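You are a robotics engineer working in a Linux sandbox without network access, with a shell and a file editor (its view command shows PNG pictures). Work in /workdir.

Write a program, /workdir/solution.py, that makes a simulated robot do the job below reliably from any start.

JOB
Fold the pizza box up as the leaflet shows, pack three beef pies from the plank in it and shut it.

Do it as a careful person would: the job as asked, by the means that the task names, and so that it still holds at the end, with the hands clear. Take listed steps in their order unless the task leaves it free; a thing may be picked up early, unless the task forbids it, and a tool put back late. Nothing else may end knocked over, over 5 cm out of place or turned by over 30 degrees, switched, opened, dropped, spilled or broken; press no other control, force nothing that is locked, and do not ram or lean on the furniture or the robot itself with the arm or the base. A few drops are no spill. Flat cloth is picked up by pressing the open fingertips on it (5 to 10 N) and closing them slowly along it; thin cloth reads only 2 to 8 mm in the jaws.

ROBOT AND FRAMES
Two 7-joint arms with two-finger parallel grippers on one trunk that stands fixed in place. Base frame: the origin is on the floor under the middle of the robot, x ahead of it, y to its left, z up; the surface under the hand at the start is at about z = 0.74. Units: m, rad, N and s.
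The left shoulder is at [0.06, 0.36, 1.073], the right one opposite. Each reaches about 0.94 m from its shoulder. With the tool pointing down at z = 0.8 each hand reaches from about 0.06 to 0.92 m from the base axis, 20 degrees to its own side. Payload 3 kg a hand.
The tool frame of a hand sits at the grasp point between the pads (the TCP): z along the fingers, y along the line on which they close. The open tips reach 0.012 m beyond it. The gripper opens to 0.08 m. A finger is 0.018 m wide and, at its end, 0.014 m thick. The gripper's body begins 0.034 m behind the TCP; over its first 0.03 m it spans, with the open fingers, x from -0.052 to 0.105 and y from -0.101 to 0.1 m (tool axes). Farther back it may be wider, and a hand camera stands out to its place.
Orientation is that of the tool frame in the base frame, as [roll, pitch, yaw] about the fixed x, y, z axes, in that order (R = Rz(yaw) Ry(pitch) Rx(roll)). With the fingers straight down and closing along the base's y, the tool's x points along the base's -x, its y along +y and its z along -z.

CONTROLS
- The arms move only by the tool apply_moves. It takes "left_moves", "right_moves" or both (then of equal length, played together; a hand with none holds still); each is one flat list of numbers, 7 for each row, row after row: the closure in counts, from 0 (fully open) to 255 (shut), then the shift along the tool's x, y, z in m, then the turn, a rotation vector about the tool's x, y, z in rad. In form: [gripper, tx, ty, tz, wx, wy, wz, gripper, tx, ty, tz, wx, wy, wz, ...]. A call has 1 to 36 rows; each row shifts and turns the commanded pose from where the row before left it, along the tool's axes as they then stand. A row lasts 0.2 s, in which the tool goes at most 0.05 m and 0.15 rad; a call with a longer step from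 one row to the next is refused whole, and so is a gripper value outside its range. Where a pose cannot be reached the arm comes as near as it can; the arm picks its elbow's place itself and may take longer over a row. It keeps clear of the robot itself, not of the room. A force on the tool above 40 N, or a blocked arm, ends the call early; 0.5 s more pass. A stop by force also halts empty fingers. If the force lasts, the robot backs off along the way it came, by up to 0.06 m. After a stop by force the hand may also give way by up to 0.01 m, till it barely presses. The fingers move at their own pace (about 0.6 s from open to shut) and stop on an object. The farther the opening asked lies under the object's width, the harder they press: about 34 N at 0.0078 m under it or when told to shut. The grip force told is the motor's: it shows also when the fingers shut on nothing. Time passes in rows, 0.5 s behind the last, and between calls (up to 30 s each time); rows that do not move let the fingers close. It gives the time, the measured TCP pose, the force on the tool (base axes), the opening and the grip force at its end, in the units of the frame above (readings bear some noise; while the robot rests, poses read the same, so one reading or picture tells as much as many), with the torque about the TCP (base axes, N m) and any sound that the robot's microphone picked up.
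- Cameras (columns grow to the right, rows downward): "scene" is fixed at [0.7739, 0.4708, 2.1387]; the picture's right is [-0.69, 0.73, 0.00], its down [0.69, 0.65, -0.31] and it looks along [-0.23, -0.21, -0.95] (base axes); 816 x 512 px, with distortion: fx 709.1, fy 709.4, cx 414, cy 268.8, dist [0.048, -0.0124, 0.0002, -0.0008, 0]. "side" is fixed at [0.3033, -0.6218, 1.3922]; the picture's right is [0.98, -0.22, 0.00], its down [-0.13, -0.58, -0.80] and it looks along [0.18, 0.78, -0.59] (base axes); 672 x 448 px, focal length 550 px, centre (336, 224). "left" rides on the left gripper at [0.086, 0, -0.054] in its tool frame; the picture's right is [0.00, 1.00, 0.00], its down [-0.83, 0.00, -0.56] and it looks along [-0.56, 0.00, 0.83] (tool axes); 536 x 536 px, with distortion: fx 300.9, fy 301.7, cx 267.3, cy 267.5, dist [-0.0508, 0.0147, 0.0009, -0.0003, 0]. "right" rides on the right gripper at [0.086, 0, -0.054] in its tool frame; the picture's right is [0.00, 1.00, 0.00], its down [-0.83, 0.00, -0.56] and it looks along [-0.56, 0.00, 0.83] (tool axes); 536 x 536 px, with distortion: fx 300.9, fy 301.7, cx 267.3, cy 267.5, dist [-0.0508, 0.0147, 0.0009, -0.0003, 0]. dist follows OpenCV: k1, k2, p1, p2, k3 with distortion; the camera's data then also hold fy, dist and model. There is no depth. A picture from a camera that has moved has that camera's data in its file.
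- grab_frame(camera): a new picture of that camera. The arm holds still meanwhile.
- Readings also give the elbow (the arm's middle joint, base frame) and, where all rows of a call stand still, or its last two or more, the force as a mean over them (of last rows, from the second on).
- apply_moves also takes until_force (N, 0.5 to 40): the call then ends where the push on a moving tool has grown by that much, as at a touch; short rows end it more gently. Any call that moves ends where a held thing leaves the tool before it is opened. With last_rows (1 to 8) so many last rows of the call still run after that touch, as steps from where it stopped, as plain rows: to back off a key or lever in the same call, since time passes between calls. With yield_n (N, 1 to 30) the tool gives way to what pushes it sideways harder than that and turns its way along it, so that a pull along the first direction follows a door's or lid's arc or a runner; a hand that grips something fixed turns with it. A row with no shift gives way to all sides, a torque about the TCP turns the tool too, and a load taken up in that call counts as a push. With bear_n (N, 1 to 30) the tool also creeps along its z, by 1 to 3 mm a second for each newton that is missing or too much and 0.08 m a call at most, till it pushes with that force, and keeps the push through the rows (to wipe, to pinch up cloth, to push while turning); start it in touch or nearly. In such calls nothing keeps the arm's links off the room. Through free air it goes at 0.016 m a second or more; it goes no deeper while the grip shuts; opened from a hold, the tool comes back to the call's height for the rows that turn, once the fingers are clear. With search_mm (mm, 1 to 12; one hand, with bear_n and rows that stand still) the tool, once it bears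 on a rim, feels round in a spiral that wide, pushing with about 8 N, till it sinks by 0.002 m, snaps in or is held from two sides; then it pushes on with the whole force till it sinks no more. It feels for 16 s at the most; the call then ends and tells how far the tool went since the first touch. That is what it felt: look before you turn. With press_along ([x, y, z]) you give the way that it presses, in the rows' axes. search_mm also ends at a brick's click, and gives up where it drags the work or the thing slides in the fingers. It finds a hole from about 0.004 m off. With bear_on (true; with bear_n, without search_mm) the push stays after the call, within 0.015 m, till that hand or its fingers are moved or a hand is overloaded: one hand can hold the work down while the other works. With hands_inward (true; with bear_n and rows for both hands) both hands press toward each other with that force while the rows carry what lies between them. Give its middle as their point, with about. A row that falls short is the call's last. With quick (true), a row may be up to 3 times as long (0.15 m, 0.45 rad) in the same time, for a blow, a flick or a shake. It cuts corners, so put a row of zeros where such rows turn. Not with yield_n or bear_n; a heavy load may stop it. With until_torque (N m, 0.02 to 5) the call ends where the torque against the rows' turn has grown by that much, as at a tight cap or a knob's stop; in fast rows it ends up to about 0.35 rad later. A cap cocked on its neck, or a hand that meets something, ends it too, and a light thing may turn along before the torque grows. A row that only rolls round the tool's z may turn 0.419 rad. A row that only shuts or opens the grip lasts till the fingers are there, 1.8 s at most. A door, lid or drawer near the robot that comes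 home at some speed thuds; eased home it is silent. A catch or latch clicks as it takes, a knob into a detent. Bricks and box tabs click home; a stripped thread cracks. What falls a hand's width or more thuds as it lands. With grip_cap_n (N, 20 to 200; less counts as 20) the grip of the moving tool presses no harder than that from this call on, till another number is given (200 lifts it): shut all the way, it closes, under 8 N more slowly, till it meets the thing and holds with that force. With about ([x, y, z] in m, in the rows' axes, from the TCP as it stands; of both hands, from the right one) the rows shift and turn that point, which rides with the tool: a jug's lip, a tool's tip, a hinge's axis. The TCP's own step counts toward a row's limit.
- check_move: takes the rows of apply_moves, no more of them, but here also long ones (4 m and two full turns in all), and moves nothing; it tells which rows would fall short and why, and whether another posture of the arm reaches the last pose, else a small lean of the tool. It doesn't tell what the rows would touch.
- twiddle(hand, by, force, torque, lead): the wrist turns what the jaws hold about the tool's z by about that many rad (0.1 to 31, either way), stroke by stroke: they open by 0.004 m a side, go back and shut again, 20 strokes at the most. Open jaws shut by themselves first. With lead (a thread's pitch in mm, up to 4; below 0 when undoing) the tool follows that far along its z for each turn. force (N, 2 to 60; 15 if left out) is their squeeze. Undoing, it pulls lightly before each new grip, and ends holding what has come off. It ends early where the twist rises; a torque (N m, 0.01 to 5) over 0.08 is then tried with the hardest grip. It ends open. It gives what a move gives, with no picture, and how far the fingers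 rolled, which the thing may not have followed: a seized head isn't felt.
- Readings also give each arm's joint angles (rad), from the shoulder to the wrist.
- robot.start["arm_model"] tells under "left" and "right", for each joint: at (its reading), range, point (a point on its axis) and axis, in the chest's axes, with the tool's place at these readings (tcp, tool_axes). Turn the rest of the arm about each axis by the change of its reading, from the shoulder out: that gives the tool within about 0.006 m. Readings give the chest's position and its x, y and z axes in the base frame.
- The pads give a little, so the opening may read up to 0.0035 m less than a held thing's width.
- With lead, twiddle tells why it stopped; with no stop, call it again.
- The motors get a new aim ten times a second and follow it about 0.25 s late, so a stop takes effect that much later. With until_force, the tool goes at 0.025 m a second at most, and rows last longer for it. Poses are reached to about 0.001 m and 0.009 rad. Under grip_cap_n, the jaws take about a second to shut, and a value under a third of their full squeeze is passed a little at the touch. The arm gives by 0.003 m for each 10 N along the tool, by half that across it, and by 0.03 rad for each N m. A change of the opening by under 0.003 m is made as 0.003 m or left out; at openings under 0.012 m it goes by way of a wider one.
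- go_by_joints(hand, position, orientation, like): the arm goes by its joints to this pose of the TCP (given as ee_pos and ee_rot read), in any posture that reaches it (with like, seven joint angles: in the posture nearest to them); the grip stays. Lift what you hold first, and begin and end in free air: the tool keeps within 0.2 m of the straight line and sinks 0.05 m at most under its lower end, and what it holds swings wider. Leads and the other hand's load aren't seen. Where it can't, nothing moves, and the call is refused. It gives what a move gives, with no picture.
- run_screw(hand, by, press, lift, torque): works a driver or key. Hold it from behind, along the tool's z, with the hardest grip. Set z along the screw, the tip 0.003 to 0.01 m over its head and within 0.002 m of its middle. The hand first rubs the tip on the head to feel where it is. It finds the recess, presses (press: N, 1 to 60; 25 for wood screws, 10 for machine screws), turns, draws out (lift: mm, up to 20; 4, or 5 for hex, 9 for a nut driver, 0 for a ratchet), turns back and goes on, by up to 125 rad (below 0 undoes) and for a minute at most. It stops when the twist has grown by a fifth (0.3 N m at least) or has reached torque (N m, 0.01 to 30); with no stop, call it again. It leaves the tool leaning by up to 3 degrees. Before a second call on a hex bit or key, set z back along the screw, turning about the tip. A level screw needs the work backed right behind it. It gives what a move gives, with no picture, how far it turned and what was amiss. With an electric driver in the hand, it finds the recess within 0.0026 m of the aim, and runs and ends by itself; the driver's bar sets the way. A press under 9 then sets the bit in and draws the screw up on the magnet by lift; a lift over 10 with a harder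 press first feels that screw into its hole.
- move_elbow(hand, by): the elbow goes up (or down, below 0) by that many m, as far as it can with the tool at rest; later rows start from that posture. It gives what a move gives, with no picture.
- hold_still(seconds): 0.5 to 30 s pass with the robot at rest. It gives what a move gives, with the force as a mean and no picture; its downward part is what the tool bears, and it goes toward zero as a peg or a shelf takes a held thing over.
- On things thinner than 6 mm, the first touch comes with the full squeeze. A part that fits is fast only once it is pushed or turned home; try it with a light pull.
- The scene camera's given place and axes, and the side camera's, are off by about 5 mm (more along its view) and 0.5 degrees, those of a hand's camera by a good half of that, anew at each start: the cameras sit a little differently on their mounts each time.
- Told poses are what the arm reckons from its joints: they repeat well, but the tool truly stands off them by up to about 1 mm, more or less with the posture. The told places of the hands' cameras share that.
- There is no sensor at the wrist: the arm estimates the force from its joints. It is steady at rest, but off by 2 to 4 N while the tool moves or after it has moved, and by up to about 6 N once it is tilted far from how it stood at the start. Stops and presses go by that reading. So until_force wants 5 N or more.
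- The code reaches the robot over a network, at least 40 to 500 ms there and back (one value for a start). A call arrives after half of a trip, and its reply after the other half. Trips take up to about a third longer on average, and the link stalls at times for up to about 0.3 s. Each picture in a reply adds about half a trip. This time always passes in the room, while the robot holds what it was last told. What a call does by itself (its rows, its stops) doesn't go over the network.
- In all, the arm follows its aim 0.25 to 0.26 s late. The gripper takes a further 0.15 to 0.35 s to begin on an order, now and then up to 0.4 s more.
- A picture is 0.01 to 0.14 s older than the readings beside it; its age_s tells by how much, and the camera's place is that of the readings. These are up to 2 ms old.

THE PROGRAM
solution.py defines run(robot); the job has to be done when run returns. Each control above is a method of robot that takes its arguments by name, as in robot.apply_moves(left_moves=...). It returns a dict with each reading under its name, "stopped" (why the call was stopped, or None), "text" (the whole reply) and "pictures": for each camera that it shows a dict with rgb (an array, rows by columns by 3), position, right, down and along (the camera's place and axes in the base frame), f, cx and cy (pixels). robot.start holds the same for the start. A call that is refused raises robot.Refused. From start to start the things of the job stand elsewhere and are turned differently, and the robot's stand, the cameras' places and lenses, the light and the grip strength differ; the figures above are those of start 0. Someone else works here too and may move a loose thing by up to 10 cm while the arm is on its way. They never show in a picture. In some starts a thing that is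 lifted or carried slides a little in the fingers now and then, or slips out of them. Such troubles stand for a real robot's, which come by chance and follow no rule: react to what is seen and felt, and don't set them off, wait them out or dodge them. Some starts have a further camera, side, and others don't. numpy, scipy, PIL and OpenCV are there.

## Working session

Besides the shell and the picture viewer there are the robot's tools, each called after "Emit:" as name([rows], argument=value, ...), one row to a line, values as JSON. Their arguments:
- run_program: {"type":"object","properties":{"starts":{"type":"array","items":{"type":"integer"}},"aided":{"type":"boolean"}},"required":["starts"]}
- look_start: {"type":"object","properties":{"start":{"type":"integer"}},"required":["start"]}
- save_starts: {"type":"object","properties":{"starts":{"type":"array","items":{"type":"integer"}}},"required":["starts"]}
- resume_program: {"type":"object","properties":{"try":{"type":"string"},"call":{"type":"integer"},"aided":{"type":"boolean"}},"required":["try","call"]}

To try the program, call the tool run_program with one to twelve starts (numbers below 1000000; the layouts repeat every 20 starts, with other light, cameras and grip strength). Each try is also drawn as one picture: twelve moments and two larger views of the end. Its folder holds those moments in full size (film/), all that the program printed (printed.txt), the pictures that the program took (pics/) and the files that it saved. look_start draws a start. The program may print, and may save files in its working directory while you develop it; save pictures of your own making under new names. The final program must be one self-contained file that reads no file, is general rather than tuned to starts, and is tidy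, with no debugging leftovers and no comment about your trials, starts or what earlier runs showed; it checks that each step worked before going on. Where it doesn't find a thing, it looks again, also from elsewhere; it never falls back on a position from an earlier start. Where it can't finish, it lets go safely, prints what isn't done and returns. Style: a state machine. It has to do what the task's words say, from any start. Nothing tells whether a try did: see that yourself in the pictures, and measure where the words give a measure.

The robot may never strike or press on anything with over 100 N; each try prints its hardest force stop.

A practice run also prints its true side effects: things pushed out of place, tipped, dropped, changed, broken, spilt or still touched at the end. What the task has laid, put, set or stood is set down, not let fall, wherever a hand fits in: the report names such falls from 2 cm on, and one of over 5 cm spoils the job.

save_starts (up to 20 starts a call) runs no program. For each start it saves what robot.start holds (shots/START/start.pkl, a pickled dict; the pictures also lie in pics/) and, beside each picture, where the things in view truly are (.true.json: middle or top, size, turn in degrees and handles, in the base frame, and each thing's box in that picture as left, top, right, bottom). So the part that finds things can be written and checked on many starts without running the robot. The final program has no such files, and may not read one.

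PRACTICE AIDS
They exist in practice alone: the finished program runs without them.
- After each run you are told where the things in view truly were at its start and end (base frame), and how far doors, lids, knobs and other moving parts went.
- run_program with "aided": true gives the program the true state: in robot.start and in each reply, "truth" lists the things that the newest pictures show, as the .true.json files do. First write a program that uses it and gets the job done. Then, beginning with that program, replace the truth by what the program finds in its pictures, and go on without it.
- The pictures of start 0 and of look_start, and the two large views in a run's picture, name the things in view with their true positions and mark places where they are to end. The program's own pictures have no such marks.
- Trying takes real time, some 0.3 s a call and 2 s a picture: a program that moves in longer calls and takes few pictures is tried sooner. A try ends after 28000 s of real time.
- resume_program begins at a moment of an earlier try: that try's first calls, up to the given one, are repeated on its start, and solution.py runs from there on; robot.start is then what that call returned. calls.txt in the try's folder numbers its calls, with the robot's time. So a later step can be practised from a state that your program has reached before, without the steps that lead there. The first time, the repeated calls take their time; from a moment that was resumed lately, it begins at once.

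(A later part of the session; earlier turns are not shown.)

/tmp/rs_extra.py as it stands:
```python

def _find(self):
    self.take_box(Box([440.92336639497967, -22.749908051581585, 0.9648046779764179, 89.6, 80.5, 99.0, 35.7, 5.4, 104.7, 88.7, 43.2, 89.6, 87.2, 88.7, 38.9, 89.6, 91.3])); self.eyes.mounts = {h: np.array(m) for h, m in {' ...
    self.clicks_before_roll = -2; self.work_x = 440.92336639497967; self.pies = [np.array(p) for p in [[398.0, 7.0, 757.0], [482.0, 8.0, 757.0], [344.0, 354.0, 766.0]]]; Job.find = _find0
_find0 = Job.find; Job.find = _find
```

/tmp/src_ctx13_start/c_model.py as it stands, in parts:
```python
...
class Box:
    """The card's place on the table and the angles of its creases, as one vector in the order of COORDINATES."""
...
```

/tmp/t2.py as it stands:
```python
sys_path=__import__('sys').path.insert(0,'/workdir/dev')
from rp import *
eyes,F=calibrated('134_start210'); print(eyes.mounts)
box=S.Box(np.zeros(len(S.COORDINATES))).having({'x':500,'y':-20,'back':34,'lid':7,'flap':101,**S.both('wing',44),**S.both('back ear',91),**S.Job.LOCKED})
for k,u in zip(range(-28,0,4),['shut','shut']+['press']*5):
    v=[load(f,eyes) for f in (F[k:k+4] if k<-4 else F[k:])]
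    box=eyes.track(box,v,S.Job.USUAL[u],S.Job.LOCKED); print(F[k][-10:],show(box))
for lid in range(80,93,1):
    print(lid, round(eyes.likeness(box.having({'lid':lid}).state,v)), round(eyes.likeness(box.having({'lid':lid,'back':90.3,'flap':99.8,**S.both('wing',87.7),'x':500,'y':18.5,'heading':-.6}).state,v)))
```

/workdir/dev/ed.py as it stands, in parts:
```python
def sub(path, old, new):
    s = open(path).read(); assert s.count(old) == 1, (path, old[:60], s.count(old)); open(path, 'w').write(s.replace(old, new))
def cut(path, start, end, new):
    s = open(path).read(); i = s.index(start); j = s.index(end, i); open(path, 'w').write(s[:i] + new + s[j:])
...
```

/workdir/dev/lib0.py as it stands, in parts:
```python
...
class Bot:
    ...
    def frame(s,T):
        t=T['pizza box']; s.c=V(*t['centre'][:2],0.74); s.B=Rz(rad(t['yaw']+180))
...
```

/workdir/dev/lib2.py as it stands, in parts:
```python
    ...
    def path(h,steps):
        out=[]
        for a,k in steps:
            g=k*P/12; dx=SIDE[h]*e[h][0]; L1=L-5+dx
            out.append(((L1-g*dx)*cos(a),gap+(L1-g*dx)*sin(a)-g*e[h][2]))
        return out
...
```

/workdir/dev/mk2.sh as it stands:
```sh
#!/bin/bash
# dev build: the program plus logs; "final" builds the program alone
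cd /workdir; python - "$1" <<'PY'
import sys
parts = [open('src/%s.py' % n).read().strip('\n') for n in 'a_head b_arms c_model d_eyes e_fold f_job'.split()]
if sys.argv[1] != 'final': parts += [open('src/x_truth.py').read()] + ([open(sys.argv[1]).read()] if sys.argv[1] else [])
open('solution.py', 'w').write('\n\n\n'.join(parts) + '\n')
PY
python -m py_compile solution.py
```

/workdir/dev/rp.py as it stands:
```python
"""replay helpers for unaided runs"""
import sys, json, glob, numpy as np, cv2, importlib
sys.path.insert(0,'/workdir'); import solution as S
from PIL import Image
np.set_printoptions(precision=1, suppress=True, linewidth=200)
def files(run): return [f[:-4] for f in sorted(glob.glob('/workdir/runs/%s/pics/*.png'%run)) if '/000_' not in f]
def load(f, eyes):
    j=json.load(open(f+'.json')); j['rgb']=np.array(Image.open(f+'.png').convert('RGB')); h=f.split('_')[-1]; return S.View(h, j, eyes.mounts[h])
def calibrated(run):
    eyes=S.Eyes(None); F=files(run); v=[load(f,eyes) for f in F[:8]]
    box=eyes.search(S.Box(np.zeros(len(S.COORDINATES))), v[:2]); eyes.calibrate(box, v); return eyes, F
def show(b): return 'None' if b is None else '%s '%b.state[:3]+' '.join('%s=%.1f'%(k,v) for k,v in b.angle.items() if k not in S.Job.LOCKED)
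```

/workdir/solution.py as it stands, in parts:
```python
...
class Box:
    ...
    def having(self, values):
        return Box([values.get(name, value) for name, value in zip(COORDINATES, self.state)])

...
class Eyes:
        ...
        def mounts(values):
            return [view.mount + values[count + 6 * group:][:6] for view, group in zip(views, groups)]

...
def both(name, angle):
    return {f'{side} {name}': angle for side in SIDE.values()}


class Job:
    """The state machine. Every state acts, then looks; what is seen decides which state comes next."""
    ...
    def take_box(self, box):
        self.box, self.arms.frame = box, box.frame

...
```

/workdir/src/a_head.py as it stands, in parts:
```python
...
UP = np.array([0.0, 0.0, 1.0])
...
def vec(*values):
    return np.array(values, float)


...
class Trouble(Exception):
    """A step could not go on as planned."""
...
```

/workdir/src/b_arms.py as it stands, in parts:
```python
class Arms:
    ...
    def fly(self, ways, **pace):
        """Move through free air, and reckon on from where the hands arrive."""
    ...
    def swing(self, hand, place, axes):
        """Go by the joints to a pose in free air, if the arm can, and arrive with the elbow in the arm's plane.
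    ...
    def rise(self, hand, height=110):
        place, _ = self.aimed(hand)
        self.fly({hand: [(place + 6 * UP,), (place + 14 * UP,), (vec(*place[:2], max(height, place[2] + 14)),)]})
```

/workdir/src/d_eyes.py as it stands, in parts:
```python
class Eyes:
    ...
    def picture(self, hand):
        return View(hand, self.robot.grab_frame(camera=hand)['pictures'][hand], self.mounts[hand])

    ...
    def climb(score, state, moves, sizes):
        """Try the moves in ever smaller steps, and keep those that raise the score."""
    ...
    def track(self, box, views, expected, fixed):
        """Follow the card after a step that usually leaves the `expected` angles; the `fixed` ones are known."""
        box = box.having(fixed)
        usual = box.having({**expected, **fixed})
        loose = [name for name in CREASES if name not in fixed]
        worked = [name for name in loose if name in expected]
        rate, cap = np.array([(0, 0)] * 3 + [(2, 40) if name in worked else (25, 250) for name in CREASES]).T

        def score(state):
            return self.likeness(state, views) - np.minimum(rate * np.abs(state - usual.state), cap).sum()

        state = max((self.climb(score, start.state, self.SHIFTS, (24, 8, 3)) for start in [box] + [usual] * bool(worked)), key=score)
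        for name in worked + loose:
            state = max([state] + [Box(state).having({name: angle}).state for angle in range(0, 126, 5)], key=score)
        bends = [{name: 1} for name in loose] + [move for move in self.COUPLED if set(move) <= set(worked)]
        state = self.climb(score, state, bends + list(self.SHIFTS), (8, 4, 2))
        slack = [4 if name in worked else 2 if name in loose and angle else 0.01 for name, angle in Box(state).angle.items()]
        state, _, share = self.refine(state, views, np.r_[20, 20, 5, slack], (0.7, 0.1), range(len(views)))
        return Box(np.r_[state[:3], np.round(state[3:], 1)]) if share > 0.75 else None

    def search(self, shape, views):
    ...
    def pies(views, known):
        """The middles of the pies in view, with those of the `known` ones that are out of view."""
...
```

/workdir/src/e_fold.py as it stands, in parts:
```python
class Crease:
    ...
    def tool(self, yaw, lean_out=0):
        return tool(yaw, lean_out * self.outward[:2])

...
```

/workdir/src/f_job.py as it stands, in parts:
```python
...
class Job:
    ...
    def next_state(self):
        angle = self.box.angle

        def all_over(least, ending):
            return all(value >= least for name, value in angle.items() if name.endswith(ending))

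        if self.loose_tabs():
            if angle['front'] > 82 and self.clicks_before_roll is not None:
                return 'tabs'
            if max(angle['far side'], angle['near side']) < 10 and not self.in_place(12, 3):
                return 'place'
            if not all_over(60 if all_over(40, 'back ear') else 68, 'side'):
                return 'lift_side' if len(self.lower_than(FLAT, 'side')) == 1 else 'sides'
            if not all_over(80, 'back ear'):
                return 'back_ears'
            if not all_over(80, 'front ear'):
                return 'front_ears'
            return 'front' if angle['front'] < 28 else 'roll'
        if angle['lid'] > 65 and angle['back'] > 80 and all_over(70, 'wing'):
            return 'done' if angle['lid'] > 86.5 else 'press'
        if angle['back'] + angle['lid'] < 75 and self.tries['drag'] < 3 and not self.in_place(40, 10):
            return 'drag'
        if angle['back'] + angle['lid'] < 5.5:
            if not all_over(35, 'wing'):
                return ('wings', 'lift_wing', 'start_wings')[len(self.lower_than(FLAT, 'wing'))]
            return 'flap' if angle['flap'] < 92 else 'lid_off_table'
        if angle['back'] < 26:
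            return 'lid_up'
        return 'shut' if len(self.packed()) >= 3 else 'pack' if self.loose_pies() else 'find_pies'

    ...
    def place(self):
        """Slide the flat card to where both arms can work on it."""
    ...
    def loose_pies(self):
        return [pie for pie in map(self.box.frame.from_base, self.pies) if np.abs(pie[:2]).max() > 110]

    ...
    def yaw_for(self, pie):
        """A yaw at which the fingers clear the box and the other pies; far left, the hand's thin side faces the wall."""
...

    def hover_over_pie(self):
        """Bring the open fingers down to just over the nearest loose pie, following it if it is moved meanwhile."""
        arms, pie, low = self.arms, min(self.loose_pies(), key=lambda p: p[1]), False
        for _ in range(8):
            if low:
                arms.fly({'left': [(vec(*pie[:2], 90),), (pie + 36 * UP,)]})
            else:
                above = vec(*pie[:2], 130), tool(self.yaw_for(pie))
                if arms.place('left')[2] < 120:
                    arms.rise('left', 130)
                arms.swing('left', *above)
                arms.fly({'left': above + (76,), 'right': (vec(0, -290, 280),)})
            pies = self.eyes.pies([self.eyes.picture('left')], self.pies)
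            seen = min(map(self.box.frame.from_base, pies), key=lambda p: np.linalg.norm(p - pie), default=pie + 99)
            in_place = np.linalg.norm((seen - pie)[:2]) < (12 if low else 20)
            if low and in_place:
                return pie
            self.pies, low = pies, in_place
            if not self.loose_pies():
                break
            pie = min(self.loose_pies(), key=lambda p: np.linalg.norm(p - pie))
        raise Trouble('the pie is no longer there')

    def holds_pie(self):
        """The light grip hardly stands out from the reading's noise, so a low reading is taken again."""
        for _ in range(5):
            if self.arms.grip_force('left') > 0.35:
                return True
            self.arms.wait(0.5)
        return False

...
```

```bash
cd /workdir; python - <<'E'
import sys; sys.path.insert(0,'dev'); from ed import *
sub(D, """        return Box(np.r_[state[:3], np.round(state[3:], 1)]) if share > 0.75 else None
""", """        if Box(state).angle['lid'] > 80:    # a lid that has sunk between the walls has no outline of its own
            state = self.climb(partial(self.likeness, views=views), state, [{'lid': 1}], (4, 2, 1))
        return Box(np.r_[state[:3], np.round(state[3:], 1)]) if share > 0.75 else None
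""")
sub(F, "angle['lid'] > 86.5 else", "angle['lid'] > 88 else")
cut(F, "    def hover_over_pie(self):", "    def holds_pie(self):", '''    def hover_over_pie(self):
        """Bring the open fingers down to just over the nearest loose pie, following it if it is moved meanwhile."""
        arms, pie, missed = self.arms, min(self.loose_pies(), key=lambda p: p[1]), []

        def lies_at(places, margin):
            return any(np.linalg.norm((place - pie)[:2]) < margin for place in places)

        for _ in range(6):
            above = vec(*pie[:2], 130), tool(self.yaw_for(pie))
            if arms.place('left')[2] < 120:
                arms.rise('left', 130)
            arms.swing('left', *above)
            arms.fly({'left': above + (76,), 'right': (vec(0, -290, 280),)})
            self.pies = self.eyes.pies([self.eyes.picture('left')], self.pies)
            if not self.loose_pies():
                break
            pie = min(self.loose_pies(), key=lambda p: np.linalg.norm(p - pie))
            if lies_at([above[0]], 20):
                arms.fly({'left': [(vec(*pie[:2], 90),), (pie + 36 * UP,)]})
                close_up = map(self.box.frame.from_base, self.eyes.pies([self.eyes.picture('left')], []))
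                if lies_at(close_up, 12) or lies_at(missed, 6):
                    return pie
                missed.append(pie)      # from so near, a sheen can hide the crust's colour
        raise Trouble('the pie is no longer there')

''')
E
cat dev/ed.py; dev/mk2.sh final; python /tmp/t2.py | head -8; grep -n "def holds_pie" src/f_job.py; dev/mk2.sh
```

```text
def sub(path, old, new):
    s = open(path).read(); assert s.count(old) == 1, (path, old[:60], s.count(old)); open(path, 'w').write(s.replace(old, new))
def cut(path, start, end, new):
    s = open(path).read(); i = s.index(start); j = s.index(end, i); open(path, 'w').write(s[:i] + new + s[j:])
A, B, C, D, E, F, X = ['/workdir/src/%s.py' % n for n in 'a_head b_arms c_model d_eyes e_fold f_job x_truth'.split()]
{'left': array([-2. ,  1.9,  0.2,  0.1,  0. ,  0.1]), 'right': array([-1.6,  1.2,  5.6, -0.4,  0.3,  0.4])}
s/390_left [500.6  26.9  -1.3] back=91.0 lid=71.6 flap=101.0 far wing=88.6 far back ear=90.9 near wing=87.3 near back ear=90.9
s/396_left [500.3  27.   -1.1] back=90.7 lid=71.9 flap=101.4 far wing=88.1 far back ear=90.6 near wing=85.3 near back ear=90.8
s/407_left [499.9  19.8  -1. ] back=89.7 lid=90.6 flap=101.4 far wing=88.2 far back ear=90.5 near wing=84.9 near back ear=90.7
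s/417_left [500.   19.7  -0.9] back=89.8 lid=90.5 flap=101.4 far wing=88.3 far back ear=90.4 near wing=84.8 near back ear=90.6
s/428_left [500.1  19.7  -0.9] back=89.9 lid=91.3 flap=101.4 far wing=88.4 far back ear=90.3 near wing=84.7 near back ear=90.5
s/438_left [500.2  19.7  -0.9] back=89.8 lid=90.5 flap=101.4 far wing=88.5 far back ear=90.2 near wing=84.6 near back ear=90.4
s/449_left [500.2  19.7  -0.9] back=89.8 lid=90.5 flap=101.4 far wing=88.6 far back ear=90.1 near wing=84.5 near back ear=90.3
314:    def holds_pie(self):
```

Emit:
run_program(starts=[211,201,204,208], aided=true)

```text
start 211: the program ran to its end; ended at 768 s after 356 calls; force stops 0; side effects: none; picture: runs/135_start211/film.png
truly, at the start (base frame, m): pizza box middle [0.67, 0.062, 0.741], turned 142.0 degrees; beef pie middle [0.676, 0.449, 0.766], turned -50.0 degrees; pizza box inside top [0.669, 0.061, 0.743], turned 142.0 degrees; beef pie middle [0.578, 0.461, 0.766], turned -10.0 degrees; beef pie middle [0.774, 0.46, 0.766], turned -90.0 degrees; pizza box back wall middle [0.597, -0.033, 0.741], turned to -0.0 degrees (shut 90.0, open 0.0); plank middle [0.676, 0.455, 0.746], turned 90.0 degrees; pizza box left back ear middle [0.688, -0.103, 0.741], turned to 0.0 degrees (shut 90.0, open 0.0); pizza box lid middle [0.526, -0.124, 0.741], turned to 0.0 degrees (shut 90.0, open 0.0); pizza box right back ear middle [0.506, 0.038, 0.741], turned to 0.0 degrees (shut 90.0, open 0.0); pizza box left lid wing middle [0.608, -0.192, 0.741], turned to 0.0 degrees (shut 90.0, open 0.0); pizza box left side middle [0.762, -0.008, 0.741], turned to 0.0 degrees (shut 90.0, open 0.0); pizza box right lid wing middle [0.44, -0.062, 0.741], turned to 0.0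 degrees (shut 90.0, open 0.0); pizza box right side middle [0.579, 0.133, 0.741], turned to 0.0 degrees (shut 90.0, open 0.0); pizza box right front ear middle [0.654, 0.23, 0.741], turned to -0.0 degrees (shut 90.0, open 0.0); pizza box lid flap middle [0.458, -0.212, 0.741], turned to 0.0 degrees (shut 90.0, open 0.0)
truly, at the end (base frame, m): pizza box middle [0.56, 0.026, 0.741], turned -180.0 degrees; beef pie middle [0.519, 0.062, 0.757], turned -139.0 degrees; pizza box inside top [0.56, 0.025, 0.743], turned -180.0 degrees; beef pie middle [0.603, 0.063, 0.757], turned -180.0 degrees; beef pie middle [0.561, 0.001, 0.757], turned -101.0 degrees; pizza box wall top middle [0.559, 0.12, 0.79], turned to 80.6 degrees (shut 90.0, open 0.0); pizza box lid middle [0.56, 0.022, 0.789], turned to 89.8 degrees (shut 90.0, open 0.0); pizza box lid flap middle [0.559, 0.11, 0.77], turned to 99.7 degrees (shut 90.0, open 0.0); pizza box inner wall middle [0.559, 0.116, 0.767], turned to 98.5 degrees (shut 90.0, open 0.0); pizza box front wall middle [0.559, 0.123, 0.766], turned to 89.5 degrees (shut 90.0, open 0.0); pizza box left front ear middle [0.622, 0.12, 0.766], turned to 89.6 degrees (shut 90.0, open 0.0); pizza box right front ear middle [0.497, 0.12, 0.766], turned to 89.6 degrees (shut 90.0, open 0.0); pizza box left lid wing middle [0.647, 0.025, 0.771], turned to 87.6 degrees (shut 90.0, open 0.0); pizza box right lid wing middle [0.472, 0.025, 0.771], turned to 87.6 degrees (shut 90.0, open 0.0); pizza box back wall middle [0.56, -0.07, 0.766], turned to 90.4 degrees (shut 90.0, open 0.0); pizza box left side middle [0.651, 0.027, 0.766], turned to 89.1 degrees (shut 90.0, open 0.0)
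truly, parts that move: pizza box back wall turns from 90 (shut) to 0 (open) degrees: -0 at the start, -2.5 to 90.5 on the way, 90.4 at the end; pizza box left back ear turns from 90 (shut) to 0 (open) degrees: 0 at the start, -6.8 to 157.2 on the way, 90 at the end; pizza box lid turns from 90 (shut) to 0 (open) degrees: 0 at the start, -2 to 89.8 on the way, 89.8 at the end; pizza box right back ear turns from 90 (shut) to 0 (open) degrees: 0 at the start, -2.1 to 157.2 on the way, 90.7 at the end; pizza box left lid wing turns from 90 (shut) to 0 (open) degrees: 0 at the start, 0 to 100.1 on the way, 87.6 at the end; pizza box left side turns from 90 (shut) to 0 (open) degrees: 0 at the start, 0 to 139.2 on the way, 89.1 at the end; pizza box right lid wing turns from 90 (shut) to 0 (open) degrees: 0 at the start, 0 to 94.9 on the way, 87.6 at the end; pizza box right side turns from 90 (shut) to 0 (open) degrees: 0 at the start, -0.1 to 135.8 on the way, 89.1 at the end
While shutting the lid: out of reach
The box is folded, packed and shut.

start 201: the program ran to its end; ended at 680 s after 356 calls; force stops 0; side effects: none; picture: runs/135_start201/film.png
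truly, at the start (base frame, m): pizza box middle [0.531, 0.166, 0.741], turned -172.0 degrees; beef pie middle [0.501, 0.48, 0.766], turned 73.0 degrees; pizza box inside top [0.531, 0.165, 0.743], turned -172.0 degrees; beef pie middle [0.689, 0.424, 0.766], turned 153.0 degrees; beef pie middle [0.598, 0.463, 0.766], turned 113.0 degrees; pizza box back wall middle [0.549, 0.047, 0.741], turned to -0.0 degrees (shut 90.0, open 0.0); pizza box right back ear middle [0.434, 0.031, 0.741], turned to 0.0 degrees (shut 90.0, open 0.0); pizza box lid middle [0.565, -0.067, 0.741], turned to 0.0 degrees (shut 90.0, open 0.0); pizza box right lid wing middle [0.461, -0.086, 0.741], turned to 0.0 degrees (shut 90.0, open 0.0); pizza box left back ear middle [0.663, 0.064, 0.741], turned to 0.0 degrees (shut 90.0, open 0.0); pizza box right side middle [0.417, 0.15, 0.741], turned to 0.0 degrees (shut 90.0, open 0.0); pizza box left lid wing middle [0.671, -0.055, 0.741], turned to 0.0 degrees (shut 90.0, open 0.0); pizza box left side middle [0.646, 0.183, 0.741], turned to 0.0 degrees (shut 90.0, open 0.0); pizza box lid flap middle [0.582, -0.177, 0.741], turned to 0.0 degrees (shut 90.0, open 0.0); pizza box front wall middle [0.514, 0.286, 0.741], turned to -0.0 degrees (shut 90.0, open 0.0); pizza box right front ear middle [0.399, 0.271, 0.741], turned to -0.0 degrees (shut 90.0, open 0.0)
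truly, at the end (base frame, m): pizza box middle [0.467, 0.024, 0.741], turned -180.0 degrees; beef pie middle [0.427, 0.056, 0.757], turned 88.0 degrees; pizza box inside top [0.467, 0.022, 0.743], turned -180.0 degrees; beef pie middle [0.509, 0.059, 0.757], turned 24.0 degrees; beef pie middle [0.468, -0.003, 0.757], turned -12.0 degrees; pizza box wall top middle [0.467, 0.117, 0.79], turned to 80.3 degrees (shut 90.0, open 0.0); pizza box lid middle [0.467, 0.019, 0.789], turned to 89.7 degrees (shut 90.0, open 0.0); pizza box lid flap middle [0.467, 0.107, 0.77], turned to 98.7 degrees (shut 90.0, open 0.0); pizza box inner wall middle [0.467, 0.113, 0.767], turned to 98.7 degrees (shut 90.0, open 0.0); pizza box front wall middle [0.467, 0.121, 0.766], turned to 89.5 degrees (shut 90.0, open 0.0); pizza box right front ear middle [0.404, 0.117, 0.766], turned to 89.6 degrees (shut 90.0, open 0.0); pizza box left front ear middle [0.529, 0.117, 0.766], turned to 89.6 degrees (shut 90.0, open 0.0); pizza box right lid wing middle [0.379, 0.022, 0.771], turned to 87.6 degrees (shut 90.0, open 0.0); pizza box left lid wing middle [0.555, 0.023, 0.771], turned to 87.6 degrees (shut 90.0, open 0.0); pizza box back wall middle [0.468, -0.073, 0.766], turned to 90.3 degrees (shut 90.0, open 0.0); pizza box right side middle [0.375, 0.023, 0.766], turned to 89.1 degrees (shut 90.0, open 0.0)
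truly, parts that move: pizza box back wall turns from 90 (shut) to 0 (open) degrees: -0 at the start, -2.6 to 90.5 on the way, 90.3 at the end; pizza box right back ear turns from 90 (shut) to 0 (open) degrees: 0 at the start, -1.2 to 156 on the way, 89.3 at the end; pizza box lid turns from 90 (shut) to 0 (open) degrees: 0 at the start, -2 to 89.7 on the way, 89.7 at the end; pizza box right lid wing turns from 90 (shut) to 0 (open) degrees: 0 at the start, 0 to 90.5 on the way, 87.6 at the end; pizza box left back ear turns from 90 (shut) to 0 (open) degrees: 0 at the start, -6.6 to 158.8 on the way, 90.4 at the end; pizza box right side turns from 90 (shut) to 0 (open) degrees: 0 at the start, 0 to 135.2 on the way, 89.1 at the end; pizza box left lid wing turns from 90 (shut) to 0 (open) degrees: 0 at the start, 0 to 100.1 on the way, 87.6 at the end; pizza box left side turns from 90 (shut) to 0 (open) degrees: 0 at the start, 0 to 138.8 on the way, 89.1 at the end
The box is folded, packed and shut.

start 204: the program ran to its end; ended at 713 s after 321 calls; force stops 1, the hardest at 40 N; side effects: none; picture: runs/135_start204/film.png
truly, at the start (base frame, m): pizza box middle [0.448, 0.072, 0.741], turned 180.0 degrees; beef pie middle [0.466, 0.363, 0.766], turned -23.0 degrees; pizza box inside top [0.448, 0.07, 0.743], turned 180.0 degrees; beef pie middle [0.656, 0.318, 0.766], turned -103.0 degrees; beef pie middle [0.558, 0.329, 0.766], turned -63.0 degrees; pizza box back wall middle [0.447, -0.049, 0.741], turned to -0.0 degrees (shut 90.0, open 0.0); pizza box right back ear middle [0.331, -0.047, 0.741], turned to 0.0 degrees (shut 90.0, open 0.0); pizza box inner wall middle [0.449, 0.247, 0.741], turned to 0.0 degrees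 (shut 90.0, open 0.0); pizza box right front ear middle [0.333, 0.195, 0.741], turned to -0.0 degrees (shut 90.0, open 0.0); pizza box wall top middle [0.449, 0.22, 0.741], turned to -0.0 degrees (shut 90.0, open 0.0); pizza box right side middle [0.332, 0.073, 0.741], turned to 0.0 degrees (shut 90.0, open 0.0); pizza box lid middle [0.446, -0.164, 0.741], turned to 0.0 degrees (shut 90.0, open 0.0); pizza box front wall middle [0.449, 0.193, 0.741], turned to -0.0 degrees (shut 90.0, open 0.0); pizza box right lid wing middle [0.34, -0.167, 0.741], turned to 0.0 degrees (shut 90.0, open 0.0); pizza box left back ear middle [0.562, -0.049, 0.741], turned to 0.0 degrees (shut 90.0, open 0.0); plank middle [0.56, 0.335, 0.746], turned 77.0 degrees
truly, at the end (base frame, m): pizza box middle [0.437, 0.031, 0.741], turned -178.0 degrees; beef pie middle [0.395, 0.063, 0.757], turned -102.0 degrees; pizza box inside top [0.437, 0.029, 0.743], turned -178.0 degrees; beef pie middle [0.476, 0.065, 0.757], turned -61.0 degrees; beef pie middle [0.438, 0.005, 0.757], turned -52.0 degrees; pizza box wall top middle [0.434, 0.124, 0.79], turned to 79.5 degrees (shut 90.0, open 0.0); pizza box lid middle [0.437, 0.026, 0.789], turned to 89.8 degrees (shut 90.0, open 0.0); pizza box lid flap middle [0.434, 0.114, 0.769], turned to 99.2 degrees (shut 90.0, open 0.0); pizza box inner wall middle [0.434, 0.12, 0.767], turned to 99.5 degrees (shut 90.0, open 0.0); pizza box front wall middle [0.434, 0.127, 0.766], turned to 89.5 degrees (shut 90.0, open 0.0); pizza box right front ear middle [0.371, 0.122, 0.766], turned to 89.6 degrees (shut 90.0, open 0.0); pizza box left front ear middle [0.496, 0.126, 0.766], turned to 89.6 degrees (shut 90.0, open 0.0); pizza box right lid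 wing middle [0.349, 0.027, 0.77], turned to 87.6 degrees (shut 90.0, open 0.0); pizza box left lid wing middle [0.524, 0.032, 0.77], turned to 87.6 degrees (shut 90.0, open 0.0); pizza box right side middle [0.345, 0.028, 0.766], turned to 89.2 degrees (shut 90.0, open 0.0); pizza box left side middle [0.528, 0.033, 0.766], turned to 89.2 degrees (shut 90.0, open 0.0)
truly, parts that move: pizza box back wall turns from 90 (shut) to 0 (open) degrees: -0 at the start, -1.2 to 90.5 on the way, 90.5 at the end; pizza box right back ear turns from 90 (shut) to 0 (open) degrees: 0 at the start, -1.4 to 156.4 on the way, 90.4 at the end; pizza box inner wall turns from 90 (shut) to 0 (open) degrees: 0 at the start, 0 to 108.9 on the way, 99.5 at the end; pizza box right front ear turns from 90 (shut) to 0 (open) degrees: -0 at the start, -1.4 to 158.3 on the way, 89.6 at the end; pizza box wall top turns from 90 (shut) to 0 (open) degrees: -0 at the start, -0.2 to 92.5 on the way, 79.5 at the end; pizza box right side turns from 90 (shut) to 0 (open) degrees: 0 at the start, 0 to 135.4 on the way, 89.2 at the end; pizza box lid turns from 90 (shut) to 0 (open) degrees: 0 at the start, -1.9 to 89.8 on the way, 89.8 at the end; pizza box front wall turns from 90 (shut) to 0 (open) degrees: -0 at the start, -0.3 to 90.6 on the way, 89.5 at the end
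The box is folded, packed and shut.

start 208: the program ran to its end; ended at 801 s after 338 calls; force stops 0; side effects: none; picture: runs/135_start208/film.png
truly, at the start (base frame, m): pizza box middle [0.439, 0.03, 0.741], turned -164.0 degrees; beef pie middle [0.529, 0.37, 0.766], turned 69.0 degrees; pizza box inside top [0.44, 0.028, 0.743], turned -164.0 degrees; beef pie middle [0.566, 0.278, 0.766], turned 109.0 degrees; beef pie middle [0.472, 0.45, 0.766], turned 29.0 degrees; plank middle [0.524, 0.367, 0.746], turned -151.0 degrees; pizza box back wall middle [0.472, -0.086, 0.741], turned to -0.0 degrees (shut 90.0, open 0.0); pizza box inner wall middle [0.391, 0.198, 0.741], turned to 0.0 degrees (shut 90.0, open 0.0); pizza box left back ear middle [0.583, -0.054, 0.741], turned to 0.0 degrees (shut 90.0, open 0.0); pizza box wall top middle [0.399, 0.172, 0.741], turned to -0.0 degrees (shut 90.0, open 0.0); pizza box left side middle [0.551, 0.061, 0.741], turned to 0.0 degrees (shut 90.0, open 0.0); pizza box right back ear middle [0.361, -0.117, 0.741], turned to 0.0 degrees (shut 90.0, open 0.0); pizza box lid middle [0.504, -0.197, 0.741], turned to 0.0 degrees (shut 90.0, open 0.0); pizza box front wall middle [0.406, 0.146, 0.741], turned to -0.0 degrees (shut 90.0, open 0.0); pizza box left front ear middle [0.517, 0.179, 0.741], turned to -0.0 degrees (shut 90.0, open 0.0); pizza box right side middle [0.328, -0.002, 0.741], turned to 0.0 degrees (shut 90.0, open 0.0)
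truly, at the end (base frame, m): pizza box middle [0.437, 0.002, 0.741], turned 180.0 degrees; beef pie middle [0.397, 0.034, 0.757], turned 108.0 degrees; pizza box inside top [0.437, 0.0, 0.743], turned 180.0 degrees; beef pie middle [0.48, 0.034, 0.757], turned 34.0 degrees; beef pie middle [0.438, -0.025, 0.757], turned -61.0 degrees; pizza box wall top middle [0.438, 0.096, 0.79], turned to 80.4 degrees (shut 90.0, open 0.0); pizza box lid middle [0.437, -0.003, 0.789], turned to 89.8 degrees (shut 90.0, open 0.0); pizza box lid flap middle [0.438, 0.085, 0.769], turned to 99.7 degrees (shut 90.0, open 0.0); pizza box inner wall middle [0.438, 0.092, 0.767], turned to 98.7 degrees (shut 90.0, open 0.0); pizza box front wall middle [0.438, 0.099, 0.766], turned to 89.5 degrees (shut 90.0, open 0.0); pizza box left front ear middle [0.5, 0.095, 0.766], turned to 89.6 degrees (shut 90.0, open 0.0); pizza box right front ear middle [0.375, 0.096, 0.766], turned to 89.6 degrees (shut 90.0, open 0.0); pizza box left lid wing middle [0.525, 0.0, 0.77], turned to 87.6 degrees (shut 90.0, open 0.0); pizza box right lid wing middle [0.349, 0.001, 0.77], turned to 87.6 degrees (shut 90.0, open 0.0); pizza box back wall middle [0.437, -0.094, 0.766], turned to 90.4 degrees (shut 90.0, open 0.0); pizza box left side middle [0.529, 0.002, 0.766], turned to 89.2 degrees (shut 90.0, open 0.0)
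truly, parts that move: pizza box back wall turns from 90 (shut) to 0 (open) degrees: -0 at the start, -0.7 to 90.4 on the way, 90.4 at the end; pizza box inner wall turns from 90 (shut) to 0 (open) degrees: 0 at the start, 0 to 110.7 on the way, 98.7 at the end; pizza box left back ear turns from 90 (shut) to 0 (open) degrees: 0 at the start, -8.6 to 157.8 on the way, 90.9 at the end; pizza box wall top turns from 90 (shut) to 0 (open) degrees: -0 at the start, -0.2 to 92.3 on the way, 80.4 at the end; pizza box left side turns from 90 (shut) to 0 (open) degrees: 0 at the start, 0 to 140 on the way, 89.2 at the end; pizza box right back ear turns from 90 (shut) to 0 (open) degrees: 0 at the start, 0 to 156.1 on the way, 90.4 at the end; pizza box lid turns from 90 (shut) to 0 (open) degrees: 0 at the start, -1.9 to 89.8 on the way, 89.8 at the end; pizza box front wall turns from 90 (shut) to 0 (open) degrees: -0 at the start, -0.2 to 90.7 on the way, 89.5 at the end
The box is folded, packed and shut.
```

```bash
cd /workdir; cat runs/135_start211/log.txt | cut -c1-220; grep -n "pies\|carry\|pack" runs/135_start211/trace.txt | cut -c1-170 | tail -62; echo; grep -n -B6 -A3 "STOP" runs/135_start204/trace.txt | cut -c1-200; grep -A2 STOP runs/135_start204/log.txt | cut -c1-250
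```

```text
STOP 21 view/find l[36 111 181] e[0 0 0] F[1 -1 1] w80.1 g0 r[20 -223 191] e[0 0 0] F[1 -2 1] w80.1 g0 elb 11 -3 y270 q3 0.2 0.1 
     left hand out of reach, approached as far as the arm can: row 22 (row 22: the arm is stretched; short by 0.004 m and 0.087 rad)
calib         t=21 box 671 62 -37.8 
find          t=31 box 671 62 -37.8 nW=3
place         t=80 box 671 62 -37.8 
place         t=118 box 555 -19 0.1 nW=1
sides         t=162 box 558 -19 0.0 fS=83 nS=80
back_ears     t=209 box 558 -19 0.0 fS=76 fBe=89 nS=74 nBe=92
front_ears    t=258 box 560 -19 0.0 fFe=95 nS=76 nFe=94
front         t=298 box 563 -19 0.2 front=32 top=5 inner=35
  NOTE t=378 heard: click, click
roll          t=392 box 562 -18 0.0 front=90 top=80 inner=99 fS=89 fFe=90 nS=89 nFe=90
start_wings   t=416 box 562 -18 -0.0 fW=19 nW=16
wings         t=454 box 560 -17 1.6 fW=44 nW=39
flap          t=500 box 561 -16 1.5 flap=104
lid_off_table t=536 box 561 -17 1.3 back=13 lid=-4 nW=38
lid_up        t=577 box 563 -17 1.3 back=35 lid=7 flap=107 !TRUE [0.6 0.2 0. ] flap=100
pack          t=613 box 563 -17 1.3 flap=105
pack          t=652 box 563 -17 1.3 
pack          t=690 box 563 -17 1.3 
STOP 725 shut_lid/shut l[-132 93 72] e[0 0 0] F[1 -0 2] w0.0 g18 r[122 94 73] e[0 0 0] F[0 -3 2] w0.0 g18 elb 2 -12 y257 q3 -0.1 0.3 fW=87 nW=87
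     right hand out of reach, approached as far as the arm can: row 5 (row 5: the arm is stretched; short by 0.009 m and 0.0 rad)
  TROUBLE out of reach
shut          t=737 box 560 32 -0.0 back=91 lid=73 fW=90 fBe=84 nW=86 nBe=85
shut          t=746 box 560 33 0.0 
press         t=767 box 560 26 0.2 lid=90
182:583 hover_over_pie/pack l[123 459 131] e[0.3 -0.1 0.7] F[-2 -0 0] w76.0 g0 r[ 0 -290 281] e[0.5 0.2 1 ] F[0 -3 2] w79.9 g0 elb -7 -6 y383 q3 -0.1 0.2 
183:   pies [676. 447. 766.] [581. 457. 766.] [773. 458. 766.] true [676. 449. 766.] [578. 461. 766.] [774. 460. 766.]
184:585 hover_over_pie/pack l[124 461 62] e[-0.3 0.1 -0.3] F[-2 -1 2] w76.0 g0 elb -9 -6 y386 q3 -0.1 0.2 
185:   pies [675. 444. 766.] true [676. 449. 766.] [578. 461. 766.] [774. 460. 766.]
186:587 pack/attempt l[124 461 30] e[0.1 0.1 0.1] F[-3 -0 3] w76.0 g0 elb -10 -6 y387 q3 -0.1 0.2 
187:589 grip/pack l[124 461 30] e[0 0 0.1] F[-3 -0 3] w50.7 g2 elb -10 -6 y387 q3 -0.1 0.2 
188:593 carry/pack l[124 461 64] e[-0.5 0.1 -0.6] F[-1 -1 2] w50.7 g2 elb -10 -6 y385 q3 -0.1 0.2 
189:593 carry/pack l[124 461 64] e[-0.5 0.1 -0.6] F[-1 -1 2] w50.7 g2 elb -10 -6 y385 q3 -0.1 0.2 
190:596 carry/pack l[25 203 65] e[0.3 0.5 0.4] F[-1 1 2] w50.7 g1 elb 41 -6 y331 q3 0.3 0.2 
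191:599 carry/pack l[-41 30 80] e[0.5 -0.3 0.2] F[-1 1 2] w50.7 g1 elb 49 -6 y266 q3 0.3 0.2 
192:600 carry/pack l[-42 29 48] e[-0.3 -1 0 ] F[-2 -0 1] w50.7 g1 elb 51 -6 y258 q3 0.3 0.2 
193:601 carry/pack l[-42 30 21] e[-0.2 0.3 -0.3] F[-1 -1 2] w50.7 g1 elb 51 -6 y250 q3 0.3 0.2 
194:603 grip/pack l[-42 30 21] e[-0.2 0.3 -0.3] F[-1 -1 2] w63.6 g0 elb 51 -6 y250 q3 0.3 0.2 
195:605 rise/pack l[-42 31 120] e[-0.5 1 -0.5] F[1 0 -0] w63.6 g0 elb 43 -6 y275 q3 0.4 0.2 
200:   pies [521.  13. 766.] [581. 457. 766.] [773. 458. 766.] true [521.  13. 757.] [578. 461. 766.] [774. 460. 766.]
202:621 hover_over_pie/pack l[220 468 130] e[-0.4 -0.8 -0.1] F[-2 0 0] w75.7 g0 r[ 0 -290 280] e[0.3 -0.4 0.2] F[0 -1 2] w79.9 g0 elb -11 -6 y386 q3 -0.1 0.2 
203:   pies [774. 459. 766.] [521.  13. 766.] [581. 457. 766.] true [521.  13. 757.] [578. 461. 766.] [774. 460. 766.]
204:623 hover_over_pie/pack l[223 471 63] e[0.6 0.6 0.6] F[-1 -1 1] w75.7 g0 elb -12 -5 y389 q3 -0.1 0.2 
205:   pies [773. 456. 766.] true [521.  13. 757.] [578. 461. 766.] [774. 460. 766.]
206:625 pack/attempt l[222 470 30] e[-0.3 0.1 0 ] F[-1 -0 2] w75.7 g0 elb -13 -5 y389 q3 -0.1 0.2 
207:628 grip/pack l[221 470 30] e[-0.5 0.2 -0.1] F[-1 -0 2] w50.8 g2 elb -13 -5 y389 q3 -0.1 0.2 
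208:628 grip/pack l[221 470 30] e[-0.5 0.2 -0.1] F[-1 -0 2] w50.8 g2 elb -13 -5 y389 q3 -0.1 0.2 
209:632 carry/pack l[221 470 65] e[-0.6 -0.1 -0.1] F[-1 -0 0] w50.8 g2 elb -13 -5 y387 q3 -0.1 0.2 
210:635 carry/pack l[113 201 65] e[0.9 0.2 0.3] F[1 2 1] w50.8 g2 elb 37 -5 y326 q3 0.2 0.2 
211:637 carry/pack l[42 31 80] e[-0.2 0.6 -0.3] F[-1 0 1] w50.8 g1 elb 44 -6 y261 q3 0.3 0.2 
212:639 carry/pack l[42 29 48] e[0.2 -1.1 0 ] F[-2 1 3] w50.8 g2 elb 45 -6 y255 q3 0.3 0.2 
213:640 carry/pack l[42 30 21] e[-0.4 0.1 -0.1] F[-2 0 1] w50.8 g1 elb 44 -5 y249 q3 0.2 0.2 
214:642 grip/pack l[42 30 21] e[-0.4 0.1 -0.1] F[-2 0 2] w63.9 g0 elb 44 -5 y249 q3 0.2 0.2 
215:644 rise/pack l[42 30 120] e[-0.3 0.5 -0.5] F[-1 -1 -0] w63.9 g0 elb 40 -5 y267 q3 0.3 0.2 
220:   pies [605.  15. 766.] [521.  13. 766.] [581. 457. 766.] true [521.  13. 757.] [605.  15. 757.] [578. 461. 766.]
222:659 hover_over_pie/pack l[29 473 130] e[0.4 0.2 0.2] F[-2 -0 0] w75.8 g0 r[-1 -290 279] e[-1.2 -0.4 -0.6] F[-1 -2 2] w79.9 g0 elb -29 -5 y362 q3 -0.3 0.2 
223:   pies [578. 460. 766.] [605.  15. 766.] [521.  13. 766.] true [521.  13. 757.] [605.  15. 757.] [578. 461. 766.]
224:661 hover_over_pie/pack l[26 476 62] e[0.4 -0.3 0.2] F[-1 -2 1] w75.8 g0 elb -38 -5 y362 q3 -0.3 0.2 
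225:   pies [578. 455. 766.] true [521.  13. 757.] [605.  15. 757.] [578. 461. 766.]
226:663 pack/attempt l[26 477 30] e[-0.1 0.8 -0.5] F[-1 -1 1] w75.8 g0 elb -40 -5 y364 q3 -0.2 0.2 
227:666 grip/pack l[27 476 30] e[0.6 -0.5 0 ] F[-1 -1 1] w50.3 g1 elb -40 -5 y363 q3 -0.2 0.2 
228:666 grip/pack l[27 476 30] e[0.6 -0.5 0 ] F[-1 -1 1] w50.3 g1 elb -40 -5 y363 q3 -0.2 0.2 
229:670 carry/pack l[26 476 65] e[-0.4 -0.3 -0.4] F[-1 -0 1] w50.3 g2 elb -38 -6 y361 q3 -0.3 0.2 
230:673 carry/pack l[10 157 64] e[0.6 0.2 -1 ] F[-0 1 2] w50.3 g2 elb 15 -6 y287 q3 0.1 0.2 
231:675 carry/pack l[0 -28 81] e[0.2 0.2 0.5] F[-2 2 -0] w50.3 g1 elb 19 -6 y215 q3 0.1 0.2 
232:676 carry/pack l[-0 -29 48] e[-0.2 -1.1 0 ] F[-1 1 1] w50.3 g2 elb 20 -5 y207 q3 0.1 0.2 
233:678 carry/pack l[0 -27 22] e[0.2 0.6 0.5] F[-1 -1 3] w50.3 g2 elb 20 -5 y202 q3 0.1 0.2 
234:680 grip/pack l[0 -27 21] e[0.3 0.7 0.4] F[-1 -1 3] w64.3 g0 elb 20 -5 y202 q3 0.1 0.2 
235:682 rise/pack l[-0 -27 120] e[-0.2 1.2 0.4] F[-1 1 1] w64.3 g0 elb 18 -6 y225 q3 0.1 0.2 
238:   pies [604.  15. 766.] [563. -41. 766.] [521.  13. 766.] true [521.  13. 757.] [605.  15. 757.] [564. -43. 757.]
```

```bash
cd /workdir; grep -n "roll_front\|set_top\|seat_tabs\|leave_front" runs/135_start204/trace.txt | cut -c1-200; cat runs/135_start204/log.txt | cut -c1-200; for r in runs/133_* runs/135_*; do echo $r $(grep "set_top_strip" $r/trace.txt | head -4 | sed -E 's/.* l\[[^]]* ([-0-9]+) *\] e\[([^]]*)\] F\[([^]]*)\].*/z\1 F(\3)/' | tr '\n' ' '); done
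```

```text
76:260 roll_front/lock_front l[-0 216 139] e[-0.4 0.7 -0.9] F[1 -1 -1] w23.0 g0 r[1 -93 137] e[0.7 0.5 -0.4] F[-0 1 0] w79.9 g0 elb 0 -13 y330 q3 0.0 0.4 
77:261 roll_front/lock_front r[-1 -94 65] e[-1 -0.7 -0.7] F[-0 0 1] w79.9 g0 elb 0 -41 y330 q3 0.0 0.3 
78:265 roll_front/lock_front r[1 -92 52] e[1.4 1.3 9 ] F[-4 -0 23] w57.6 g0 elb 0 -45 y330 q3 0.0 0.3 fBe=94 nBe=93 fS=89 nS=88
79:267 roll_front/lock_front l[-1 192 54] e[-1.2 -1 -0.2] F[0 -0 0] w23.0 g0 elb -0 -45 y287 q3 -0.0 0.3 
80:271 roll_front/lock_front l[1 113 76] e[0.8 2.8 0.4] F[1 7 1] w22.0 g0 elb 1 -45 y266 q3 0.0 0.3 top=8 inner=42 front=91
81:276 roll_front/lock_front l[2 94 68] e[2 -1.1 4.5] F[1 -1 9] w23.4 g1 elb 3 -44 y256 q3 0.0 0.3 top=43 inner=49 fBe=97 nBe=96
82:281 roll_front/lock_front l[1 86 24] e[1.4 -1 2.5] F[1 -3 4] w23.4 g4 elb 4 -43 y233 q3 0.0 0.3 inner=68 front=89 top=92 nFe=90
83:282 set_top_strip/roll_front l[1 86 24] e[1.3 -0.5 10.8] F[-6 5 26] w20.5 g19 elb 5 -44 y234 q3 0.0 0.3 inner=80 top=83
84:290 set_top_strip/roll_front l[0 85 29] e[0.5 -1.7 3.9] F[0 -3 -1] w23.4 g1 elb 3 -43 y234 q3 0.0 0.3 top=80 back=2 fBe=99 nBe=98 nS=90
85:292 rise/roll_front r[2 -91 119] e[2 2.3 8.7] F[-0 1 0] w61.9 g0 elb 4 -24 y235 q3 0.0 0.5 fBe=92 nBe=91
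86:297 seat_tabs/lock_front l[0 93 29] e[0.2 -0.3 4 ] F[0 -1 0] w9.4 g12 elb 3 -24 y238 q3 0.0 0.5 inner=109 top=71 back=-1 nS=88
87:298 seat_tabs/lock_front l[0 93 22] e[0.2 -0.5 7 ] F[-1 0 6] w9.4 g12 elb 4 -24 y235 q3 0.0 0.5 
88:300 seat_tabs/lock_front l[1 93 21] e[0.5 -0.5 10.2] F[-4 3 16] w9.4 g12 elb 3 -24 y234 q3 0.0 0.5 inner=105 top=76
89:301 seat_tabs/lock_front l[2 92 18] e[1.7 -1.5 11.8] F[-3 1 17] w9.4 g12 elb 4 -24 y233 q3 0.0 0.5 inner=101 top=79
90:308 leave_front/lock_front l[0 93 30] e[0.1 -0.3 4.2] F[1 -1 0] w70.2 g0 elb 4 -24 y239 q3 0.0 0.5 
91:309 leave_front/lock_front l[0 94 124] e[0.2 0.9 4.1] F[1 -1 -1] w70.2 g0 elb 2 -24 y282 q3 0.0 0.5 
calib         t=20 box 448 72 -0.3 
find          t=32 box 448 72 -0.3 
place         t=44 box 448 72 -0.3 
place         t=70 box 436 -19 -0.1 
sides         t=113 box 438 -19 0.2 fS=83 nS=80
back_ears     t=162 box 438 -19 0.2 fS=76 fBe=91 nS=74 nBe=90
front_ears    t=211 box 439 -18 0.2 fFe=92 nS=76 nFe=94
front         t=254 box 440 -19 0.5 front=36 top=2 inner=35
roll          t=318 box 440 -18 0.4 front=90 top=80 inner=99 fS=89 fFe=90 nS=89 nFe=90
start_wings   t=344 box 441 -18 0.6 fW=17 nW=16
wings         t=386 box 437 -17 2.1 fW=42 nW=40
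flap          t=436 box 438 -16 2.0 flap=104
lid_off_table t=475 box 439 -17 2.1 back=13 lid=-3
lid_up        t=518 box 439 -17 2.2 back=37 lid=4 flap=104
pack          t=557 box 439 -17 2.2 flap=102
pack          t=593 box 439 -17 2.2 
pack          t=631 box 439 -17 2.2 
shut          t=680 box 437 32 1.8 back=91 lid=75 fW=88 nW=113 nBe=84 !TRUE [ 0.1 -0.   0.3] nW=87
shut          t=690 box 437 33 1.8 flap=104 fBe=85 nW=88
press         t=712 box 437 31 2.0 lid=91
runs/133_start153 z18 F(-5 0 15) z17 F(-8 2 22) z17 F(-9 3 27) z23 F(-1 -3 -3)
runs/133_start52 z18 F(-2 -1 17) z18 F(-3 -0 23) z18 F(-4 1 28) z23 F(2 -4 -1)
runs/133_start57 z20 F(-2 5 17) z19 F(-4 9 21) z19 F(-3 9 25) z25 F(0 1 -2)
runs/133_start58 z19 F(-3 2 13) z17 F(0 3 13) z17 F(-2 4 18) z17 F(-3 5 23)
runs/133_start63 z20 F(-1 1 15) z16 F(2 0 13) z16 F(-1 3 19) z16 F(-1 2 19)
runs/133_start66 z20 F(-1 4 14) z19 F(-3 5 20) z16 F(-3 6 18) z16 F(-3 6 21)
runs/133_start68 z20 F(-2 2 15) z17 F(-1 0 14) z16 F(-0 2 19) z16 F(-1 3 21)
runs/133_start69 z21 F(-3 2 17) z19 F(-3 -0 21) z17 F(-2 -0 20) z17 F(-2 0 25)
runs/133_start75 z20 F(3 3 17) z18 F(2 2 18) z18 F(1 3 23) z18 F(1 4 26)
runs/133_start85 z21 F(-2 -1 17) z17 F(1 -3 15) z17 F(0 -3 18) z17 F(-1 1 24)
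runs/133_start90 z18 F(0 -1 11) z17 F(-4 1 17) z17 F(-5 2 22) z17 F(-3 1 23)
runs/133_start91 z21 F(-3 -1 18) z17 F(0 -2 16) z17 F(-1 -2 21) z17 F(-3 -1 22)
runs/135_start201 z20 F(-0 2 16) z20 F(-4 2 21) z17 F(-2 2 21) z17 F(-4 6 27)
runs/135_start204 z24 F(-6 5 26) z29 F(0 -3 -1)
runs/135_start208 z17 F(1 1 8) z17 F(-0 2 14) z17 F(-2 4 19) z16 F(-3 5 24)
runs/135_start211 z20 F(-2 -2 15) z17 F(-3 -2 16) z17 F(-5 -1 21) z17 F(-6 -0 22)
```

```bash
cd /workdir; cat > /tmp/t4.py <<'E'
__import__('sys').path.insert(0,'/workdir/dev')
from rp import *
eyes,F=calibrated('134_start211')
box=S.Box(np.zeros(len(S.COORDINATES))).having({'x':557,'y':-19,'heading':2,'back':35,'lid':6,'flap':101,**S.both('wing',43),**S.both('back ear',91),**S.Job.LOCKED})
src = '''
def _find(self):
    self.take_box(Box(%r)); self.eyes.mounts = {h: np.array(m) for h, m in %r.items()}; self.calibrated = True
    self.clicks_before_roll = -2; self.work_x = 555.0; self.pies = [np.array(p) for p in [[578.,461,766],[774.,460,766]]]; Job.find = _find0
_find0 = Job.find; Job.find = _find
''' % ([float(x) for x in box.state], {h: [float(x) for x in m] for h, m in eyes.mounts.items()})
open('/tmp/rs_extra.py','w').write(src)
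E
dev/mk2.sh final; python /tmp/t4.py; dev/mk2.sh /tmp/rs_extra.py; tail -6 solution.py | cut -c1-200
```

```text
def _find(self):
    self.take_box(Box([557.0, -19.0, 2.0, 89.6, 80.5, 99.0, 35.0, 6.0, 101.0, 88.7, 43.0, 89.6, 91.0, 88.7, 43.0, 89.6, 91.0])); self.eyes.mounts = {h: np.array(m) for h, m in {'left': [1.331156480142
    self.clicks_before_roll = -2; self.work_x = 555.0; self.pies = [np.array(p) for p in [[578.,461,766],[774.,460,766]]]; Job.find = _find0
_find0 = Job.find; Job.find = _find
```

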